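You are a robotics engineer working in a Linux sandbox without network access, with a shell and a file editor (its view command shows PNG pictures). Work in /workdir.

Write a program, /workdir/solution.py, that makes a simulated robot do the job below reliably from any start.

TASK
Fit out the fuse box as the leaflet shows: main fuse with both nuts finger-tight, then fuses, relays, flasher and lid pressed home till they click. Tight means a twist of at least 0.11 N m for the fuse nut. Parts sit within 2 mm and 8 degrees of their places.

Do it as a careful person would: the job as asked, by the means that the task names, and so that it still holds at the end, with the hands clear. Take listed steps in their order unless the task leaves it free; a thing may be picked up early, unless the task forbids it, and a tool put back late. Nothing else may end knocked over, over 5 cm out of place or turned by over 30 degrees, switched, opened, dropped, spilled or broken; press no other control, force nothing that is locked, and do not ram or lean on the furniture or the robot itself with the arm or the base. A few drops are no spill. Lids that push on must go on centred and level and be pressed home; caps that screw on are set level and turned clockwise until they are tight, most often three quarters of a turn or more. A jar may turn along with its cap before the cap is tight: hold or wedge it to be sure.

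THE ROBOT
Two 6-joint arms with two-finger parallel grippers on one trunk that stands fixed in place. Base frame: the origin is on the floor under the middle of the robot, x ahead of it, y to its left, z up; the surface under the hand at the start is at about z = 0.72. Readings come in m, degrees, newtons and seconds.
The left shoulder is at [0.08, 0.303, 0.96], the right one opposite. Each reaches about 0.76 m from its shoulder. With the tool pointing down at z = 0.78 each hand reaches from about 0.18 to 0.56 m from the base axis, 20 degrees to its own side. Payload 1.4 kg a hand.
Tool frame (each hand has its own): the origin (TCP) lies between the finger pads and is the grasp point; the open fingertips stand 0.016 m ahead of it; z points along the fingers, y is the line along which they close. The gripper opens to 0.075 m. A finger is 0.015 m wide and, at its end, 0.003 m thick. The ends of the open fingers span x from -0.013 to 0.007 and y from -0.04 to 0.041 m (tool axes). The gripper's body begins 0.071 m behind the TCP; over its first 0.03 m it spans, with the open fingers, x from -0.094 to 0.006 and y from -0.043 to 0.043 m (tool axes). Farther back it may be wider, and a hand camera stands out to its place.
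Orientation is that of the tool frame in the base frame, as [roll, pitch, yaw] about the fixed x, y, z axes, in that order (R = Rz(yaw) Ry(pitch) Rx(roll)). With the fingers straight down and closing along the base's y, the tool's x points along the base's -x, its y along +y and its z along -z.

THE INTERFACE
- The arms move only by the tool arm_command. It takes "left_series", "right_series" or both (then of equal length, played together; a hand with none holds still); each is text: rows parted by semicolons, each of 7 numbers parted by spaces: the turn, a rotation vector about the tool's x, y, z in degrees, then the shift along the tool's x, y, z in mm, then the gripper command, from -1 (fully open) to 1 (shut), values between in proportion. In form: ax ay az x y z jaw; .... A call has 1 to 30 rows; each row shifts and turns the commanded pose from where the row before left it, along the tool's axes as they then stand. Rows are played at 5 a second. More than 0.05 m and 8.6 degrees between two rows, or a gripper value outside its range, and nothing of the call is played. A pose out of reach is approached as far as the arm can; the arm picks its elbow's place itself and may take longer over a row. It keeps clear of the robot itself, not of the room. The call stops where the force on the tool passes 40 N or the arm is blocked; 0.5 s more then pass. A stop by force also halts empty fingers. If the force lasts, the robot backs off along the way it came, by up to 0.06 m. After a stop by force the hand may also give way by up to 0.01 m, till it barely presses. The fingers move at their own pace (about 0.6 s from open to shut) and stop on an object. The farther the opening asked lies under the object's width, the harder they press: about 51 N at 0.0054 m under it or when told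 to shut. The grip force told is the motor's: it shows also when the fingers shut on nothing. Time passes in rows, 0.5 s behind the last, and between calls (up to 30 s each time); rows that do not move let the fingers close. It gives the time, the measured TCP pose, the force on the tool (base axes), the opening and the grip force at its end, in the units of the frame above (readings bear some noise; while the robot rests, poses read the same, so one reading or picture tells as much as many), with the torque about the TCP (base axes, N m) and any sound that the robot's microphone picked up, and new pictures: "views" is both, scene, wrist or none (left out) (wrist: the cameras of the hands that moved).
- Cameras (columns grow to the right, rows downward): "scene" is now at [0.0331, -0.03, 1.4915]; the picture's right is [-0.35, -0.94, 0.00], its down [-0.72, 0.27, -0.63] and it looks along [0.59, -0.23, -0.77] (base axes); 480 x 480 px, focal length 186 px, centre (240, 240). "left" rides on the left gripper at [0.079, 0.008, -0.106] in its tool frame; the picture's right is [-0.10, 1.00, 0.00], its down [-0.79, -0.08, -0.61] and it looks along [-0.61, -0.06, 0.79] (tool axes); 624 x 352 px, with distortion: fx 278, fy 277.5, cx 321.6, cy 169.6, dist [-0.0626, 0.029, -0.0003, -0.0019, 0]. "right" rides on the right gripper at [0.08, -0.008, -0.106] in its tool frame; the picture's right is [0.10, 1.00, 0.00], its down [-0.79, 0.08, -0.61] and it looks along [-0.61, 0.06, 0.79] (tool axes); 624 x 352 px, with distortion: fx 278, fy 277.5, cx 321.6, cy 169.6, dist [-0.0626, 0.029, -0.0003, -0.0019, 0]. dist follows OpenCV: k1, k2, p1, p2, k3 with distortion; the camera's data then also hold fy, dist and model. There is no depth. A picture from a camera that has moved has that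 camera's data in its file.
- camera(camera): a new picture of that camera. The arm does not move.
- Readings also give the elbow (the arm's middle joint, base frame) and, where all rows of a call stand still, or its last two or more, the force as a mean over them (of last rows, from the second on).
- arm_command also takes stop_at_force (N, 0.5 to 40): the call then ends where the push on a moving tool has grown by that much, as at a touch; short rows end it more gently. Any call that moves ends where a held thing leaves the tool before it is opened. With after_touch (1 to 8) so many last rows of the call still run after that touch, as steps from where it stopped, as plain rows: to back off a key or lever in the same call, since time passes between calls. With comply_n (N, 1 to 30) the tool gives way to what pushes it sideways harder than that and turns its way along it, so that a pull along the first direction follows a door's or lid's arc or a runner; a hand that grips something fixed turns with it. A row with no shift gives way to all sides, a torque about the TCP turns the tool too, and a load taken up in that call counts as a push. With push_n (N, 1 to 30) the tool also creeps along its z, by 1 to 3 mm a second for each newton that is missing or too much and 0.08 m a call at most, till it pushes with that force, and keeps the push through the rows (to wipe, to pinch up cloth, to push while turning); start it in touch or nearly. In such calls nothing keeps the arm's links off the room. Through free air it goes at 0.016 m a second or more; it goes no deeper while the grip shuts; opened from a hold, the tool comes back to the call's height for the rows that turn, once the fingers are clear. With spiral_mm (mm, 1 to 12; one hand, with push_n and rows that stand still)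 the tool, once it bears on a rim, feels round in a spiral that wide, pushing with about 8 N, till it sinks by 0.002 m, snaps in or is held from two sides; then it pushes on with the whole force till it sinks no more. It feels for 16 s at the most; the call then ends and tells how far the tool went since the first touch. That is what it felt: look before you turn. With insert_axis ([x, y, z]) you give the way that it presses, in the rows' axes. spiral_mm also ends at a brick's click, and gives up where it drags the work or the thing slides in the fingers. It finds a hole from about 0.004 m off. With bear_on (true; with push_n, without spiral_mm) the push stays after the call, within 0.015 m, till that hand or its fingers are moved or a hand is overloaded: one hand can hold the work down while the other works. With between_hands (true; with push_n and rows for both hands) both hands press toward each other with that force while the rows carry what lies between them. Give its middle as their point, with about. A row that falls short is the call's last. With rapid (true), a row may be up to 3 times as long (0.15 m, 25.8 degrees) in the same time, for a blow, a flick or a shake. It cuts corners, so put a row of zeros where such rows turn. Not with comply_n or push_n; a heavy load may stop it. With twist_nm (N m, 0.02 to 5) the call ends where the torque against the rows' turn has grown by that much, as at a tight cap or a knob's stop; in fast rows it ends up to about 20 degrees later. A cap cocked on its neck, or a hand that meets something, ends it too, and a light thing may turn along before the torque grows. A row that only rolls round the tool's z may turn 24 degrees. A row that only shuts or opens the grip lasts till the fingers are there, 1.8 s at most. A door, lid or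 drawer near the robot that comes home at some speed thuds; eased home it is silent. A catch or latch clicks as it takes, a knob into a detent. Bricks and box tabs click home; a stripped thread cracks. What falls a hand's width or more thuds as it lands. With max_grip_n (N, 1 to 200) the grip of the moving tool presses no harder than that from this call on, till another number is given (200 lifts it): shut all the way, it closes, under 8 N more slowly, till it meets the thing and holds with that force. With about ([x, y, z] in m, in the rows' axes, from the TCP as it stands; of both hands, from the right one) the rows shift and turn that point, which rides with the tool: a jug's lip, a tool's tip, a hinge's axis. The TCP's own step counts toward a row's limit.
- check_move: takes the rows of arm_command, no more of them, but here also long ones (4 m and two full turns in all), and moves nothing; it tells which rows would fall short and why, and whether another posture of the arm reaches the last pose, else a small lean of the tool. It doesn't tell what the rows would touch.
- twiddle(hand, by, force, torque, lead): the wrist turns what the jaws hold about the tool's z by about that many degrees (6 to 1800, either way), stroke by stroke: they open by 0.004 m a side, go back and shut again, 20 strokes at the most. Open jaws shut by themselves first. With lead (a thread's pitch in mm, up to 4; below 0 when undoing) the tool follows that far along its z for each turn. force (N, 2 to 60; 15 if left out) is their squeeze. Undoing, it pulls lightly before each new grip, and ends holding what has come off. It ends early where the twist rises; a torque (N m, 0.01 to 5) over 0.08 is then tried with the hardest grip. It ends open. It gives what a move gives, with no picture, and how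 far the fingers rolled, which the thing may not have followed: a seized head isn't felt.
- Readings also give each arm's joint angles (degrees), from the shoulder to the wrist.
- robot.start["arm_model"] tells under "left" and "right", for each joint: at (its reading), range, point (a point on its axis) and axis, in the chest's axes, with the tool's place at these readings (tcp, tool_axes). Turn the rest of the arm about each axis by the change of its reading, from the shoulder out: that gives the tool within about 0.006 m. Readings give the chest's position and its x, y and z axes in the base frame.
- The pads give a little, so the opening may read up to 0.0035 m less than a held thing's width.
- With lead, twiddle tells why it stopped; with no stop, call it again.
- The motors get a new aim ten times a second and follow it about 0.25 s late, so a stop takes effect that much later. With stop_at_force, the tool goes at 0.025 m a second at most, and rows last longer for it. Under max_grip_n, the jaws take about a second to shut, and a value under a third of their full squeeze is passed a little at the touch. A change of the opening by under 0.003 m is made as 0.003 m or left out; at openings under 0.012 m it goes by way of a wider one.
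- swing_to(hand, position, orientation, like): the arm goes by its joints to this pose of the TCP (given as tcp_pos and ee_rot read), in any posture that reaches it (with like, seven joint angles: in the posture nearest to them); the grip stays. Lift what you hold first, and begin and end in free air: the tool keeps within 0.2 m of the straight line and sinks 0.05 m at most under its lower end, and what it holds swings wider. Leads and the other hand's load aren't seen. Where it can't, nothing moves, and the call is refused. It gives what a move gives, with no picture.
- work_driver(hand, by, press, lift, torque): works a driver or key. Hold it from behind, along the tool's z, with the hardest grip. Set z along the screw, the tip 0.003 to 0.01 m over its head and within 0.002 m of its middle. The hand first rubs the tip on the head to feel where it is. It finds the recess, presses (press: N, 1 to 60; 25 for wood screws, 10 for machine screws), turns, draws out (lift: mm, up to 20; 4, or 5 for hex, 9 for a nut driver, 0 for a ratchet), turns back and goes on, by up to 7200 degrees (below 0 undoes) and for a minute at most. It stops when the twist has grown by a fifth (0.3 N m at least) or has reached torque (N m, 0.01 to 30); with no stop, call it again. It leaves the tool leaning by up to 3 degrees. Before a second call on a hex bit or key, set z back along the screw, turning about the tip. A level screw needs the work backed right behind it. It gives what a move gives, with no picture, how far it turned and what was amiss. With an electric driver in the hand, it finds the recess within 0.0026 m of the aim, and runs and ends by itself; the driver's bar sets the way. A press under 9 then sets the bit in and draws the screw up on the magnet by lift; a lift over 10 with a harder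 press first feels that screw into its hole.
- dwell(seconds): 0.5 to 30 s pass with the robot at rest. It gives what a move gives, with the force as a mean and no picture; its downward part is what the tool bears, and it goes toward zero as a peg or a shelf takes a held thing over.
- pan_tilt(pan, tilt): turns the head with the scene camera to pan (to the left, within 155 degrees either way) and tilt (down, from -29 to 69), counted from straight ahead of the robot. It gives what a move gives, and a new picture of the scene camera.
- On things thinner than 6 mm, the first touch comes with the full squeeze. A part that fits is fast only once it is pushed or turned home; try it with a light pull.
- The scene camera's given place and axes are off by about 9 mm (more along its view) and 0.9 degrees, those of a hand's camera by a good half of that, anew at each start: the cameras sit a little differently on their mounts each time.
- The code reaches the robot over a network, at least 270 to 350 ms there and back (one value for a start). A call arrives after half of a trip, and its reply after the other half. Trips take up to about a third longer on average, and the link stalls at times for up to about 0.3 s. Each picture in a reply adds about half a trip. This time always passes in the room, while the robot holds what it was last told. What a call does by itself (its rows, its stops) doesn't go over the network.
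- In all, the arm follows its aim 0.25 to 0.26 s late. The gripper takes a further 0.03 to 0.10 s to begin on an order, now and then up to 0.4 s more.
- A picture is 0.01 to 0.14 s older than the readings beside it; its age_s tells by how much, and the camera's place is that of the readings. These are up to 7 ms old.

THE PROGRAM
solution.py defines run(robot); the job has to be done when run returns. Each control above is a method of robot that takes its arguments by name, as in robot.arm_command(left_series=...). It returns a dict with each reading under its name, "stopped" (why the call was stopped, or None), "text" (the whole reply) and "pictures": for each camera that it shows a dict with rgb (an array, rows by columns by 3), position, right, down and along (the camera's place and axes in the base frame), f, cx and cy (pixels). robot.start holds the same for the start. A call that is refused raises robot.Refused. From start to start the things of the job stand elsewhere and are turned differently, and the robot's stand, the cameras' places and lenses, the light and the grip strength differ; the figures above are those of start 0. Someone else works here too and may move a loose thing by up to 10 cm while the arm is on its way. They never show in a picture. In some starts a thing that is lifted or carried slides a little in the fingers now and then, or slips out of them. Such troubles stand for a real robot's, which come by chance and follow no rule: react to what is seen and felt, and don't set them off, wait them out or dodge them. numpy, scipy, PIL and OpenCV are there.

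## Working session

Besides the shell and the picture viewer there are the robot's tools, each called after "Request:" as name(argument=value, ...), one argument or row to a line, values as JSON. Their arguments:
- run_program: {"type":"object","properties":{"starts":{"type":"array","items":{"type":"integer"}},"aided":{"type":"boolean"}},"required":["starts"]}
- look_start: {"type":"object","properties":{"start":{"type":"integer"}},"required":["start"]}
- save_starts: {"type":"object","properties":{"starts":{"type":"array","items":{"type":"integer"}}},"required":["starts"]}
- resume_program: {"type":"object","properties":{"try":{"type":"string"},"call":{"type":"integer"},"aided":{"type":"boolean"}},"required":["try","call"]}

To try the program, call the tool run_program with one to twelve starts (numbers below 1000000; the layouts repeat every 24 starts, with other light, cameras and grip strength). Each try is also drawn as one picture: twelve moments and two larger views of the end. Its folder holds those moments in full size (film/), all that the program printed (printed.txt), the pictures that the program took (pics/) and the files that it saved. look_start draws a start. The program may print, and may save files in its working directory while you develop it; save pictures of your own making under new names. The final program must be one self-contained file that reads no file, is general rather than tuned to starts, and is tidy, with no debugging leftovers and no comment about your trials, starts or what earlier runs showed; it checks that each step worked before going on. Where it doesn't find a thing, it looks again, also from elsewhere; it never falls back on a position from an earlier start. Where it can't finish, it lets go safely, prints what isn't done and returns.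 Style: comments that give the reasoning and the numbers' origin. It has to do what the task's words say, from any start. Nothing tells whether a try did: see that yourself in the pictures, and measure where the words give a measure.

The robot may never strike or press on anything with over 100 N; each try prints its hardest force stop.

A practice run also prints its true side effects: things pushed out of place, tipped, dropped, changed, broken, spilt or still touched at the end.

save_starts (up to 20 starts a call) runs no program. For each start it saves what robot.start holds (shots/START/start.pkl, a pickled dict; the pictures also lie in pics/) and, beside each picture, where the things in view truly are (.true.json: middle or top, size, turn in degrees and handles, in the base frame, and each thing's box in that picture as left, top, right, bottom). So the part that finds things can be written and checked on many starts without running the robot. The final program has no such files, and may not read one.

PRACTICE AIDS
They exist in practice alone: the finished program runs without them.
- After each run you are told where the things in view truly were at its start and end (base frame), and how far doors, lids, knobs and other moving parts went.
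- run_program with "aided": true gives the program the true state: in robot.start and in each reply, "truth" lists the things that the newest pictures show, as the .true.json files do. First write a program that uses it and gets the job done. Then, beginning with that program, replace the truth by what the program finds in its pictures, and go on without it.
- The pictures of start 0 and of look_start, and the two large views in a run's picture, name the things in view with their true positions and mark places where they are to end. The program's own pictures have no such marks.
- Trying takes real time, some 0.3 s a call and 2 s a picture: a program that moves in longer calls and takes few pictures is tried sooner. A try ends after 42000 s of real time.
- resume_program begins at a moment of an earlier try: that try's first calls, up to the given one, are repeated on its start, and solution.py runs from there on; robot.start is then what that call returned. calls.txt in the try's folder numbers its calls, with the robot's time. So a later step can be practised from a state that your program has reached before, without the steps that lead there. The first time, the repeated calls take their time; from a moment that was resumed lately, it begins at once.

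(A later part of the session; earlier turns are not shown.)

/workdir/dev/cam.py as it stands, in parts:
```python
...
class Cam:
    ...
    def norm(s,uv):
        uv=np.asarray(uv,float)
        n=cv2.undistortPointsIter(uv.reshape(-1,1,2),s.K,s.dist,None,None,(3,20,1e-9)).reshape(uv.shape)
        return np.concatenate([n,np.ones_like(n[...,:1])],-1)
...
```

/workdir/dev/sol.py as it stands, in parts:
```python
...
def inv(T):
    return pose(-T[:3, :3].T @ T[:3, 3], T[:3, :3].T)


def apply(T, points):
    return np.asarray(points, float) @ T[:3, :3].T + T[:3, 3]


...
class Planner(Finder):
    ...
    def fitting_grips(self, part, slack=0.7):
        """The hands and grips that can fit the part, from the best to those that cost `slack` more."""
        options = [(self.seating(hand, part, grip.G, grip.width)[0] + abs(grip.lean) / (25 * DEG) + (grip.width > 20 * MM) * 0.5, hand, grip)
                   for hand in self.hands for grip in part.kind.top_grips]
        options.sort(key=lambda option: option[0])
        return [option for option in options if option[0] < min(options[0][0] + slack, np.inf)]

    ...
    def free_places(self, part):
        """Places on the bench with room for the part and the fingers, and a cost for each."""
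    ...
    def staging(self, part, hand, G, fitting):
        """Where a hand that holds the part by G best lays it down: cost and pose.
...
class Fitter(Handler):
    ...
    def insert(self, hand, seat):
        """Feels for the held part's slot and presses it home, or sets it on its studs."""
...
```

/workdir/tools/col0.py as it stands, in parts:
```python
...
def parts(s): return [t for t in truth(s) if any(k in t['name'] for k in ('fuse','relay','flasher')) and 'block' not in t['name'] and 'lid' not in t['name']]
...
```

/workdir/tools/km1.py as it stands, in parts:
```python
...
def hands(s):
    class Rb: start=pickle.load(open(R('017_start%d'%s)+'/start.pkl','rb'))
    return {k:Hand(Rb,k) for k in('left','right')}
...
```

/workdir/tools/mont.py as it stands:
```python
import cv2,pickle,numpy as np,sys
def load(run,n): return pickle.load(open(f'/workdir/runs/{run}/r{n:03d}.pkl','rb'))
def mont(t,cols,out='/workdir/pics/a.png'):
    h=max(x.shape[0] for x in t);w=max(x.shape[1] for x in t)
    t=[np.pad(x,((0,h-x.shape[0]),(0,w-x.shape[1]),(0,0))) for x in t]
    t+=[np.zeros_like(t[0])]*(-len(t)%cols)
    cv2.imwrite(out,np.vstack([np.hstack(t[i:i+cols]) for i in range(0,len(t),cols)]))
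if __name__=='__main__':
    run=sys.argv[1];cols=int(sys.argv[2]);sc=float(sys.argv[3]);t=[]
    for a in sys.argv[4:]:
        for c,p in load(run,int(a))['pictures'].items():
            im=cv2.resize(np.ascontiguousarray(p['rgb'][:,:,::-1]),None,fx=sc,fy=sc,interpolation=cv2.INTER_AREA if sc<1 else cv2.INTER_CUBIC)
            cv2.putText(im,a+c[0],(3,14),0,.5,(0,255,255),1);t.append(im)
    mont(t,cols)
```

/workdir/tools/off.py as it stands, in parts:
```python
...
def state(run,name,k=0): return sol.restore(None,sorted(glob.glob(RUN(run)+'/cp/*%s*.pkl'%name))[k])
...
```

```bash
cd /workdir; cat > /tmp/a.py <<'E'
import sys; sys.path.insert(0,'/workdir/tools')
from off import *
from truth import *
r=state('031_start4','found'); p=r.parts[-1]; print(p.T[:3,3],apply(inv(r.box),p.T[:3,3]),p.T[:3,0])
r=state('044_start24','trouble'); h=r.hands[1]; p=h.load; G=inv(h.grip); print(p.T[:3,3], p.T[2,:3]); print(G)
pl,cr=r.free_places(p); print(np.linalg.norm((pl-h.shoulder)[:,:2],axis=1).max()); print(r.staging(p,h,G,r.fitting_grips(p)))
E
python3 /tmp/a.py; cat tools/truth.py | head -20; grep -h "lid" shots/4/pics/*.true.json | head -3; python3 - <<'E'
import json,glob,numpy as np
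for s in range(24):
    d={}
    for f in glob.glob('/workdir/shots/%d/pics/*.true.json'%s):
        j=json.load(open(f)); j=j if isinstance(j,list) else j.get('things',j)
        for t in j:
            if 'lid' in t['name']: c=t.get('centre',t.get('middle')); d=(c[:2],round(min(np.hypot(c[0]-.06,c[1]-y) for y in (.303,-.303)),3))
    print(s,d,end='; ')
E
```

```text
[0.62 0.59 0.77] [0.05 0.57 0.02] [ 0.98 -0.2   0.  ]
[ 0.68 -0.6   0.73] [1. 0. 0.]
[[-0.77  0.   -0.64  0.01]
 [ 0.   -1.    0.    0.  ]
 [-0.64  0.    0.77 -0.01]
 [ 0.    0.    0.    1.  ]]
0.5720524888504555
(np.float64(8.881784197001252e-16), array([[ 0.  ,  0.97,  0.26,  0.32],
       [ 0.  , -0.26,  0.97,  0.  ],
       [ 1.  ,  0.  ,  0.  ,  0.73],
       [ 0.  ,  0.  ,  0.  ,  1.  ]]))
import json,glob,numpy as np
def truth(s):
    out=[]
    for f in glob.glob(f'/workdir/shots/{s%24}/pics/*.true.json'):
        for t in json.load(open(f))['things']:
            if not any(u['name']==t['name'] and u['centre']==t['centre'] for u in out):out.append(t)
    return out
JOB=('fuse','relay','flasher')
if __name__=='__main__':
    for s in range(24):
        T=[t for t in truth(s) if any(k in t['name'] for k in JOB) and t['name']!='fuse block']
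        d=[min(np.hypot(t['centre'][0]-.06,t['centre'][1]-y) for y in(.3,-.3)) for t in T]
        print(s,len(T),'min %.2f'%min(d),*['%s %.3f;'%(t['name'].replace(' amp fuse','').replace('fuse box ',''),x) for t,x in zip(T,d) if x>.63])
0 ([0.673, 0.062], np.float64(0.659)); 1 {}; 2 {}; 3 {}; 4 {}; 5 {}; 6 {}; 7 {}; 8 ([0.608, 0.154], np.float64(0.568)); 9 {}; 10 {}; 11 {}; 12 {}; 13 {}; 14 {}; 15 {}; 16 {}; 17 {}; 18 {}; 19 {}; 20 {}; 21 {}; 22 {}; 23 {}; 
```

```bash
cd /workdir && wc -l src/* && ls runs | tail -20 && df -h . | tail -1
```

```text
    61 src/dbg.py
   194 src/s1_geom.py
    74 src/s1h_shape.py
   371 src/s2_arm.py
   148 src/s3_box.py
   154 src/s3k_kinds.py
    55 src/s4_cal.py
   241 src/s4v_vision.py
   217 src/s5_room.py
   264 src/s6_find.py
   256 src/s7_plan.py
   174 src/s8_work.py
   302 src/s9_fit.py
  2511 total
042_start11
042_start23
043_start23
044_start24
044_start25
044_start26
044_start27
044_start29
044_start31
044_start34
044_start35
044_start36
044_start38
044_start42
044_start43
045_start24
045_start25
045_start27
045_start36
045_start43
/dev/vda        252G  8.9G   73G  11% /
```

```bash
cd /workdir && cat src/s3k_kinds.py src/s7_plan.py
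```

```text
# ---------------------------------------------------------------- the parts
# A part's frame has its origin in the middle of its body; when it is fitted, its axes are the box's,
# and its head points up.  Sizes were measured with the hand cameras.

X, Y, Z = np.eye(3)
# The flat of a finger near its tip, in the tool frame.
PAD = np.array([(x, 0, 16 - s) for s in np.arange(0, 26, 0.5) for x in np.arange(6, -7.1 - 1.1 * s, -0.5)]) * MM


class Grip:
    """A way to hold a part: closing along `across` from the side `up`, with the tool leaning by `lean`.

    The fingers reach `depth` under the part's face.  They are centred on it, or else they leave
    `out` of its head free for the other hand.  `G` is the tool's pose in the part's frame.
    """

    def __init__(self, kind, up, across, lean, depth, out=None):
        self.touch = depth > np.ptp(kind.body.corners @ up) - 0.5 * MM      # the fingertips go down to the bench
        if kind.name == "main" and up[2] > 0.5 and abs(across[1]) > 0.5:
            depth = min(depth, 10.5 * MM)                                    # or to the main fuse's tabs
        self.up, self.lean, self.depth, self.out = up, lean, depth, out
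        corners = kind.shape.corners if abs(across[2]) > 0.5 else kind.body.corners
        low, high = (corners @ across).min(), (corners @ across).max()
        self.width = high - low
        R = rot((0, -lean, 0))
        pad = PAD @ R.T
        sunk = depth - pad[:, 2].max()
        touching = pad[pad[:, 2] + sunk > 0, 0]
        along = -touching.mean() if out is None else kind.half[2] - out - touching.max()
        face = pose(up * (kind.body.corners @ up).max() + across * (low + high) / 2, np.array([np.cross(up, across), across, -up]).T)
        self.G = face @ pose((along, 0, sunk), R)
        self.cost = abs(lean) / (30 * DEG) + 3 * (1 - depth / kind.deepest(up)) + 0.7 * abs(across[2])


class Kind:
    """A sort of part.

    ups    directions that can point up when it lies, one of each set that looks alike
    depth  how far below its head the fingers hold it when they fit it (mm)
    entry  how far above its seat it first meets the box (mm)
    turns  how many turns about its z fit its seat
    """

    def __init__(self, name, solids, ups, depth, entry, turns=2):
        self.name, self.shape, self.ups = name, Shape(solids, name == "flasher"), np.array(ups, float)
        self.body, self.colour = solids[0], solids[0].colour
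        self.opaque = Shape(solids[:1], False) if name == "lid" else self.shape
        self.half = self.body.corners.max(0)
        self.thinnest = 2 * self.half.min() - 3.5 * MM        # the least opening of fingers that hold it: the pads give
        self.depth, self.entry = depth * MM, entry * MM
        self.hover = 42 * MM if name == "lid" else self.entry + 12 * MM        # the lid has to clear the relays
        self.foot = self.shape.low * Z
        self.turns = np.array([turn(z=2 * np.pi * k / turns) for k in range(turns)])
        self.flat = name in ("nut", "main", "lid")        # fitted as it lies; the others lie on their side

    def resting(self, up, x, y, yaw, level):
        """Poses on a level surface; `yaw` is the heading of the head, or else of the part's x."""
        ahead = X if abs(up[2]) > 0.5 else Z
        R = Rotation.from_rotvec(np.multiply.outer(yaw, UP)).as_matrix() @ np.array([ahead, np.cross(up, ahead), up])
        corners = self.body.corners if self.name == "blade" else self.shape.corners
        return poses(np.stack(np.broadcast_arrays(x, y, level - (corners @ up).min()), -1), R)

    def up(self, T):
        """The direction of the part that points up at the pose T."""
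        if self.name == "flasher" and abs(T[2, 2]) < 0.7:
            return unit(T[2, :3] * (1, 1, 0))
        normals = self.body.planes[:, :3]
        return normals[(normals @ T[2, :3]).argmax()].round(6)

    def acrosses(self, up):
        """The directions along which the fingers can close, coming from `up`."""
        if abs(up[2]) < 0.5:
            lines = [Z] if self.name == "nut" else [np.cross(Z, up), Z]
        elif self.name == "nut":
            lines = [rot((0, 0, k * 60 * DEG)) @ Y for k in range(3)]
        else:
            lines = [Y, X]
        return [sign * line for line in lines for sign in (1, -1)]

    def deepest(self, up):
        """How deep the fingers go for a part that lies on the bench."""
        height = np.ptp(self.shape.corners @ up)
        return self.depth if up[2] > 0.5 else height if height < 8 * MM else min(height - 2 * MM, 21 * MM)

    def top_grips(self):
        """Grips for fitting it."""
        return [Grip(self, Z, across, lean * DEG, self.depth) for across in self.acrosses(Z) for lean in (0, 10, 20, 30, 40, 48, -15, -30)]

    def side_grips(self, up):
        """Grips for offering it to the other hand."""
        out = min(self.depth + 2.5 * MM, 1.22 * self.half[2])
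        return [Grip(self, up, np.cross(Z, up), lean * DEG, self.deepest(up), out) for lean in (0, -15, -30, 12)]

    def any_grips(self, up):
        """Grips for moving it."""
        return [Grip(self, up, across, lean * DEG, self.deepest(up) * share)
                for across in self.acrosses(up) for lean in (0, 15, 30, 40, 50, -20, -40) for share in (1.0, 0.7)]


def centred(size, colour, at=(0, 0, 0)):
    return brick(np.array(at) - np.array(size) / 2, np.array(at) + np.array(size) / 2, colour)


def blade(colour):
    pins = [centred((5.2, 0.7, 6.5), "neutral", (x, 0, -9.4)) for x in (-4.65, 4.65)]
    return Kind("blade", [centred((19.1, 5.1, 12.3), colour)] + pins, [Y, X, Z], 7, 6.5)


def cartridge(colour):
    return Kind("cartridge", [centred((12, 14, 22), colour)], [X, Y, Z], 6, 12.5)


def relay(colour):
    pins = [centred((0.8, 6.3, 11), "warm", (8.4, 0, -18))]
    pins += [centred((6.3, 0.8, 11), "warm", (x, y, -18)) for x, y in ((0, 8.4), (0, -8.4), (-8.0, 0))]
    return Kind("relay", [centred((28, 28, 25), colour)] + pins, [-Y, -Z, Z], 11, 11, turns=1)


KINDS = {**{colour + " blade": blade(colour) for colour in ("red", "blue", "yellow", "green", "warm")},
         **{colour + " cartridge": cartridge(colour) for colour in ("pink", "green")},
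         **{colour + " relay": relay(colour) for colour in ("neutral", "blue")},
         "flasher": Kind("flasher", [prism(14, -10, 13, "neutral"), prism(14, -13, -10, "black")]
                         + [centred((6.3, 0.8, 11), "warm", (0, y, -18.5)) for y in (-5, 5)], [Y, -Z, Z], 11, 11),
         "nut": Kind("nut", [prism(7.5, -5, 5, "neutral", 6)], [Z, Y], 10, 14.2, turns=24),
         "main": Kind("main", [centred((18, 26, 12), "neutral")] + [centred((16, 21, 1.5), "warm", (0, y, -5.25)) for y in (-23.5, 23.5)],
                      [Z, -Z, X], 12, 16),
         "lid": Kind("lid", [centred((14.5, 50, 14), "dark"), brick((-71, -98.5, -52), (71, 98.5, -7), None)], [Z], 11.5, 5.5)}


class Part:
    """One part of the job.  `seat` is its pose in the box frame when it is fitted."""

    def __init__(self, name, kind, x, y, z, black=None):
        self.name, self.kind, self.seat = name, KINDS[kind], shift(x * MM, y * MM, z * MM)
        self.black = black      # what tells it from a grey or black part of like shape
        self.T = None           # where it was last seen
        self.turned = 0.0       # how far a nut has been screwed on
        self.fitted = self.done = self.doubted = False


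def parts_list():
    """The parts in the order of the leaflet."""
    blades = [("10 A", "red"), ("15 A", "blue"), ("20 A", "yellow"), ("10 A", "red"),
              ("30 A", "green"), ("15 A", "blue"), ("5 A", "warm"), ("20 A", "yellow")]
    return [Part("main fuse", "main", 0.5, -43, 9.3), Part("left nut", "nut", 0.5, -18, 9.8), Part("right nut", "nut", 0.5, -68, 9.8),
            Part("30 A cartridge", "pink cartridge", 0.6, 74, -1.5), Part("40 A cartridge", "green cartridge", 0.6, 36, -1.5),
            Part("horn relay", "neutral relay", 43.5, 70.1, 12.5, True), Part("fan relay", "blue relay", 43.5, 23.1, 12.5),
            Part("pump relay", "neutral relay", 43.5, -23.9, 12.5, False), Part("flasher", "flasher", 43.5, -70, 13, False),
            *[Part("%s fuse of slot %d" % (rating, k + 1), colour + " blade", -43.4, 70 - 20 * k, 6.15)
              for k, (rating, colour) in enumerate(blades)],
            Part("lid", "lid", 0, 0, 46.5)]


# ---------------------------------------------------------------- planning
# Most parts lie on their side, and no one grip both lifts them and fits them.  So one hand picks the
# part with its head sticking out, and the other takes it by the head.  A part that lies badly for
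# this is first moved to a better place.

RELEASE = 5 * MM        # the fingers open by this much to let go of a fitted part
THREAD = 7.5 * MM       # a nut that rests on its stud is this far above its seat: six turns of an M8 thread
PITCH = 1.25 * MM
NUT_OPENING = 19 * MM   # 2 mm a side beyond its corners
NUT_LIFT = 10 * MM      # the fingers turn back this much higher


def backed(T, distance):
    """Tool poses drawn back, half upward and half along the fingers."""
    way = UP - T[..., :3, 2]
    return poses(T[..., :3, 3] + distance * way / np.linalg.norm(way, axis=-1, keepdims=True), T[..., :3, :3])


def strain(hand, q):
    """A cost for postures near the joints' limits or with a straight elbow; NaN when out of reach.
    The elbow's steps scatter by 0.25 degrees at a bend of 60, by 0.7 at 35 and by 1.5 at 25."""
    margin = np.minimum(q - hand.limits[:, 0], hand.limits[:, 1] - q).min(-1)
    return np.clip(1 - margin / (20 * DEG), 0, None) + np.clip((44 * DEG / q[..., 2]) ** 3 - 0.4, 0, None)


def gripper_gap(A, a, B, b):
    """The room between two grippers at the poses A and B with the openings a and b, fingertips aside."""
    (ours, our_radii), (theirs, their_radii) = gripper_points(round(a, 3)), gripper_points(round(b, 3))
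    ours, our_radii = apply(inv(B) @ A, ours[our_radii > 0]), our_radii[our_radii > 0]
    return min((cKDTree(theirs[their_radii == r]).query(ours, distance_upper_bound=0.15)[0] - our_radii).min() - r
               for r in np.unique(their_radii)[1:])


@functools.lru_cache(maxsize=1)
def meeting_places():
    """Random poses low over the bench between the arms, among which a handover is sought."""
    places = np.random.default_rng(0).uniform([0.26, -0.12, 0.79], [0.40, 0.12, 0.89], (20000, 3))
    return poses(places, Rotation.random(len(places), random_state=0).as_matrix())


class Planner(Finder):
    def seating(self, hand, part, G, width):
        """The best of the part's equal seats for a hand that holds it by G: cost, pose in the box frame."""
        seats = part.seat @ part.kind.turns
        lift = shift(z=THREAD * (part.kind.name == "nut"))      # a nut is gripped anew as it goes down
        T = self.box @ seats @ G
        cost = strain(hand, hand.postures(T, STRETCHED + 6 * DEG)) + strain(hand, hand.postures(shift(z=part.kind.hover) @ T, STRETCHED))
        cost += 0.3 * (1 + T[:, :3, 0] @ self.box[:3, 0])        # from the front the camera sees most marks
        for k in np.argsort(cost)[:(cost < 9).sum()]:
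            if self.room(hand, lift @ T[k], width + RELEASE, [part])[0] > 0.5 * MM:
                return cost[k], seats[k]
        return np.inf, None

    def fitting_grips(self, part, slack=0.7):
        """The hands and grips that can fit the part, from the best to those that cost `slack` more."""
        options = [(self.seating(hand, part, grip.G, grip.width)[0] + abs(grip.lean) / (25 * DEG) + (grip.width > 20 * MM) * 0.5, hand, grip)
                   for hand in self.hands for grip in part.kind.top_grips]
        options.sort(key=lambda option: option[0])
        return [option for option in options if option[0] < min(options[0][0] + slack, np.inf)]

    def ways(self, part, up, fitting):
        """The hands and grips that can start the part to its seat when it lies with `up` upward."""
        if up[2] > 0.5:
            return fitting
        ways = []
        for grip in part.kind.side_grips(up) if up[2] > -0.5 and not part.kind.flat else ():
            for hand in self.hands:
                costs = (cost for cost, taker, top in fitting
                         if taker is not hand and gripper_gap(grip.G, grip.width + 0.012, top.G, top.width + 0.01) > 8 * MM)
                ways += [(cost + abs(grip.lean) / (40 * DEG), hand, grip) for cost in itertools.islice(costs, 1)]
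        return ways

    def grasp_cost(self, hand, part, T, grip, elbow=BENT):
        """Cost of closing the fingers at the pose T, and the opening to come with."""
        cost = strain(hand, hand.postures(T, elbow)) + 0 * strain(hand, hand.postures(backed(T, 0.035), STRETCHED))
        if cost < 9:
            way = np.array([backed(T, d) for d in (1.5 * MM, 8 * MM, 20 * MM, 35 * MM)])
            for k, spare in enumerate((16 * MM, 10 * MM, 6 * MM)):
                opening = min(grip.width + spare, FULL_OPENING)
                room = self.room(hand, way, opening, [part] if part.kind.name != "lid" else [], floor=False).min()
                if room > 0.5 * MM and self.room(hand, way[0], opening, [part])[0] > 0:
                    return cost + 0.5 * k + np.clip(1.5 - room / (2 * MM), 0, None), opening
        return np.inf, None

    def direct(self, part, fitting):
        """A hand, grip and opening with which the part can go from where it lies to its seat."""
        options = [(cost + extra, hand, grip, opening) for cost, hand, grip in self.ways(part, part.kind.up(part.T), fitting)
                   for extra, opening in [self.grasp_cost(hand, part, part.T @ grip.G, grip)] if extra < 2.5]
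        return min(options, key=lambda option: option[0])[1:] if options else None

    def fetches(self, part):
        """Hands, grips, twists and openings that can lift the part, best first.  Where no grip is in
        reach, the fingers come twisted against the part and turn it as they close."""
        up, options = part.kind.up(part.T), []
        for twists in ([0], [-12, 12], [-25, 25], [-38, 38]):
            for hand, grip, twist in itertools.product(self.hands, part.kind.any_grips(up), np.array(twists) * DEG):
                T = part.T @ pose(R=rot(up * twist)) @ grip.G
                extra, opening = self.grasp_cost(hand, part, T, grip, STRETCHED)
                if extra < 9:
                    options.append((extra + grip.cost + abs(twist) / (15 * DEG), hand, grip, twist, opening))
            if options:
                return sorted(options, key=lambda option: option[0])
        return []

    def prospects(self, part, T):
        """About how hard the part would be to lift at each of the poses T.  Where no grip will do, it is
        still better off nearer to an arm."""
        best = np.full(len(T), 8.0)
        for hand, grip in itertools.product(self.hands, part.kind.any_grips(part.kind.up(part.T))):
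            cost = strain(hand, hand.postures(T @ grip.G, STRETCHED)) + grip.cost
            some = np.flatnonzero(cost < best)
            some = some[self.room(hand, backed(T[some] @ grip.G, 1.5 * MM), min(grip.width + 16 * MM, FULL_OPENING), [part]) > 0]
            best[some] = cost[some]
        reach = np.min([np.linalg.norm((T[:, :3, 3] - hand.shoulder)[:, :2], axis=1) for hand in self.hands], 0)
        return best + np.clip([reach - 0.61, 0.28 - T[:, 0, 3]], 0, None).sum(0) / 0.015

    def dragging(self, part):
        """How the fingertips can drag a part to where it is easier to lift: the hand, the tool's first and
        last pose, and the part's shift.  None if they cannot."""
        angle, length = np.meshgrid(np.arange(0, 360, 15) * DEG, np.arange(0, 0.101, 0.005), indexing="ij")
        moves = np.stack([np.cos(angle), np.sin(angle), 0 * angle], -1) * length[..., None]
        T, skin = poses(part.T[:3, 3] + moves, part.T[:3, :3]), part.kind.shape.edges[0, ::2].astype(np.float32)
        room = np.array([clearances(line, skin, 0 * skin[:, 0], self.solids([part])) for line in T])
        cost = np.clip(0.02 - room, 0, None) / 0.008 + length / 0.06
        cost[np.cumsum(room < min(room[0, 0], 3 * MM) - 1 * MM, 1) > 0] = np.inf
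        cost[cost < np.inf] += self.prospects(part, T[cost < np.inf])
        drags = sorted(((line[k], shifts[k]) for line, shifts in zip(cost, moves) for k in [2 + line[2:].argmin()]), key=lambda drag: drag[0])
        best = np.inf, None
        for (after, move), hand in itertools.product(drags[:14], self.hands):
            for depth, gap, risk in (5.5 * MM, 2.5 * MM, 0), (3 * MM, 0, 3):        # the second way needs less reach
                if after < cost[0, 0] - 0.3 and after + risk < best[0]:
                    extra, path = self.raking(hand, part, move, depth, gap)
                    if after + risk + extra < best[0]:
                        best = after + risk + extra, (hand, path, move)
        return best[1]

    def raking(self, hand, part, move, depth, gap):
        """Cost, and first and last pose, of the shut fingers as they drag a part by `move`.  They come
        down `gap` behind it and `depth` below its top; the part trails them by some 5 mm."""
        way, across, skin = unit(move), np.cross(UP, unit(move)), apply(part.T, part.kind.opaque.edges[0])
        depth = min(np.ptp(skin[:, 2]) - 1 * MM, depth)
        height = skin[:, 2].max() - depth
        lean, roll, side = combinations(np.arange(-40, 79, 2) * DEG, np.arange(-90, 91, 15) * DEG, np.array([-30, -15, 0, 15, 30]) * DEG)
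        R = attitudes(heading(part.T[:3, 3] - hand.shoulder), lean, roll, side)
        points, radii = gripper_points(0.0)
        tips = points[(radii == 0) & (points[:, 2] > 0)] @ R.transpose(0, 2, 1).astype(np.float32)
        lowest = tips[..., 2].min(1)
        ahead = np.where(tips[..., 2] < lowest[:, None] + depth, tips @ way, -1)
        bearing = np.where(ahead > ahead.max(1, keepdims=True) - 3 * MM, tips @ across, np.nan)
        left, right = np.nanmax(bearing, 1), np.nanmin(bearing, 1)
        behind = (skin[skin[:, 2] > height] @ way).min() - gap - ahead.max(1)
        T = poses(np.c_[behind, part.T[:3, 3] @ across - (left + right) / 2, height - lowest] @ [way, across, UP], R)
        cost = 0.5 * strain(hand, hand.postures(T, STRETCHED)) + 0 * strain(hand, hand.postures(backed(T, 0.035), STRETCHED))
        cost += np.clip(2 - (left - right) / (6 * MM), 0, None) + 1 + R[:, 2, 2]        # from a narrow edge it slips aside
        fine = np.argsort(cost)[:min(600, (cost < 99).sum())]
        for first in range(0, len(fine), 16):
            some = fine[first:first + 16]
            for i, radius in itertools.product(some[self.room(hand, T[some], 0.0, [part]) > 0], (np.inf, 0.15)):
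                tip, shifts = apply(T[i], (0, 0, TIP)), np.outer((0.25, 0.5, 0.75, 1.0), move + 5 * MM * way)
                path = np.array([pose(tip + d, rot(np.cross(d, UP) / radius)) @ pose(-tip) @ T[i] for d in shifts])        # or it swings from the wrist
                passed = np.array([*path, backed(T[i], 0.035)])
                if not np.isnan(hand.postures(passed, STRETCHED - 2 * DEG)).any() and self.room(hand, passed, 0.0, [part]).min() > -0.5 * MM:
                    return cost[i], np.array([T[i], path[-1]])
        return np.inf, None

    def from_edge(self, points):
        """How far the points are behind the bench's front edge."""
        return apply(inv(self.box), points)[..., 0] - BENCH.corners[:, 0].min()

    def free_places(self, part):
        """Places on the bench with room for the part and the fingers, and a cost for each."""
        places = grid(np.arange(0.26, 0.56, 0.02), np.arange(-0.34, 0.35, 0.02), self.bench).reshape(-1, 3)
        radius = np.linalg.norm(part.kind.shape.corners[:, :2], axis=1).max() if part.kind.flat else part.kind.shape.high[2] * 2
        solids = self.solids([part])
        room = np.min([np.linalg.norm(np.clip(np.abs(apply(inv(S), places + (0, 0, 0.004))) - half, 0, None), axis=1) for S, half in solids], 0) - radius
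        cost = np.clip(1 - room / 0.04, 0, None) * 2 + np.linalg.norm(places[:, :2] - (0.32, 0), axis=1) * 3
        keep = np.flatnonzero((room > (-0.03 if part.kind.name == "lid" else 0.008)) & (self.from_edge(places) > 0.6 * radius + 0.03))
        keep = keep[np.argsort(cost[keep])[:70]]
        return places[keep], cost[keep]

    def staging(self, part, hand, G, fitting):
        """Where a hand that holds the part by G best lays it down: cost and pose.

        Best is a pose from which it can go to its seat.  A part that lies on a wrong face is laid
        on a better one if the grip allows.
        """
        kind, (places, crowded) = part.kind, self.free_places(part)
        k, yaw = combinations(np.arange(len(places)), np.arange(0, 360, 15) * DEG)
        now, options = kind.up(part.T), []
        for up in np.unique([kind.up(turn(y=(180 + lean) * DEG) @ inv(G)) for lean in (-8, 8)], axis=0):
            P = kind.resting(up, places[k, 0], places[k, 1], yaw, self.bench)
            P[:, 2, 3] += max(0.0, self.bench - apply(P[0] @ G, PAD)[:, 2].min())        # the fingertips may touch first
            cost = crowded[k] + strain(hand, hand.postures(P @ G, STRETCHED + 8 * DEG)) + 2.0 * (up @ now < 0.9)
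            P, cost = P[cost < 9], cost[cost < 9]
            stuck = 8.0 - 3 * (up[2] if kind.flat else -abs(up[2])) + 8 * np.linalg.norm(P[:, :2, 3] - (0.32, 0), axis=1)
            options += [(c, T, None) for c, T in zip(cost + stuck, P)]
            for way in self.ways(part, up, fitting)[:12]:
                total = cost + way[0] - fitting[0][0] + 2 * strain(way[1], way[1].postures(P @ way[2].G))
                options += [(total[i], P[i], way) for i in np.argsort(total)[:40] if total[i] < 20]
        options.sort(key=lambda option: option[0])
        for cost, P, way in options[:150] + [option for option in options[150:] if option[2] is None][::5]:
            if self.can_lay(part, hand, P, G) and (way is None or self.grasp_cost(way[1], part, P @ way[2].G, way[2])[0] < 1.5):
                return cost, P
        return np.inf, None

    def can_lay(self, part, hand, P, G):
        skin = part.kind.shape.edges[0].astype(np.float32)
        opening = np.ptp(part.kind.body.corners @ G[:3, 1]) + 0.012
        return (clearances(P[None], skin, np.zeros(len(skin), np.float32), self.solids([part]))[0] > 8 * MM
                and self.room(hand, shift(z=1.5 * MM) @ P @ G, opening, [part])[0] > 0
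                and self.room(hand, P @ G, opening, [part], floor=False)[0] > 5 * MM
                and not np.isnan(hand.postures(shift(z=0.03) @ P @ G, STRETCHED)[0]))

    def meeting(self, giver, taker, fitting):
        """A pose in the air for the part that `giver` holds, and the grip by which `taker` takes it."""
        A, best = inv(giver.grip), (np.inf, None, None)
        places = meeting_places()
        places = places[self.from_edge(places[:, :3, 3]) > 0.07]
        cost = strain(giver, giver.postures(places @ A)) + 3 * (places[:, 2, 3] - 0.79)
        places, cost = places[cost < 9], cost[cost < 9]
        for extra, hand, grip in fitting:
            if hand is taker and extra < best[0] and gripper_gap(A, giver.opening + 0.012, grip.G, grip.width + 0.01) > 6 * MM:
                away = grip.G @ shift(z=-0.05)
                total = extra + cost + strain(taker, taker.postures(places @ grip.G)) + 0.5 * strain(taker, taker.postures(places @ away, STRETCHED))
                for k in np.argsort(total)[:30]:
                    if total[k] < best[0] and min(self.room(giver, places[k] @ np.array([A, A @ shift(z=-0.05)])).min(),
                                                  self.room(taker, places[k] @ np.array([grip.G, away]), 0.04).min()) > 0.02:
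                        best = total[k], places[k], grip
        return best[1:]

    def stroke(self, hand, part, height):
        """The best clockwise stroke of a nut at `height` above its seat: tool poses 5 degrees apart.

        The main fuse's body stands 12 mm from the stud, so that a finger can pass it only above its top.
        The open fingers need room only where they come down and where they let go.  Each grip turns the
        nut to the nearest flat, so only whole sixths of a turn count.  In the end a deep grip counts most.
        """
        turns = poses((0, 0, height), Rotation.from_rotvec(np.outer(np.arange(0, -600, -5) * DEG, Z)).as_matrix())
        first, last = np.triu_indices(len(turns), 9)
        sixths = np.minimum((last - first + 3) // 12, 4 if height > 0.3 * MM else 1)
        gain, best = sixths - 0.07 * np.abs(last - first - 12 * sixths), (0, None)
        for depth, lean in itertools.product((6.5, 5.3, 4.0), (0, 10, -10, 20, -20, 30, 40, 48)):
            T = self.box @ part.seat @ turns @ Grip(part.kind, Z, Y, lean * DEG, depth * MM).G
            cost = strain(hand, hand.postures(T, STRETCHED + 6 * DEG)) + 0 * strain(hand, hand.postures(shift(z=NUT_LIFT) @ T, STRETCHED))
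            fine, ends, worth = cost < 9, cost < 9, gain * depth * (1 - abs(lean) / 150)
            if fine.any() and worth.max() > best[0]:
                ends[fine], fine[fine] = [self.room(hand, T[fine], opening, [part]) > 0.3 * MM for opening in (NUT_OPENING, 13 * MM)]
                blocked = np.cumsum(~fine)
                value = worth / (1 + 0.7 * cost[first] + 0.2 * cost[last])
                value[~(ends[first] & ends[last] & (blocked[first] == blocked[last]))] = 0
                k = value.argmax()
                if value[k] > best[0]:
                    best = value[k], T[first[k]:last[k] + 1]
        return best[1]
```

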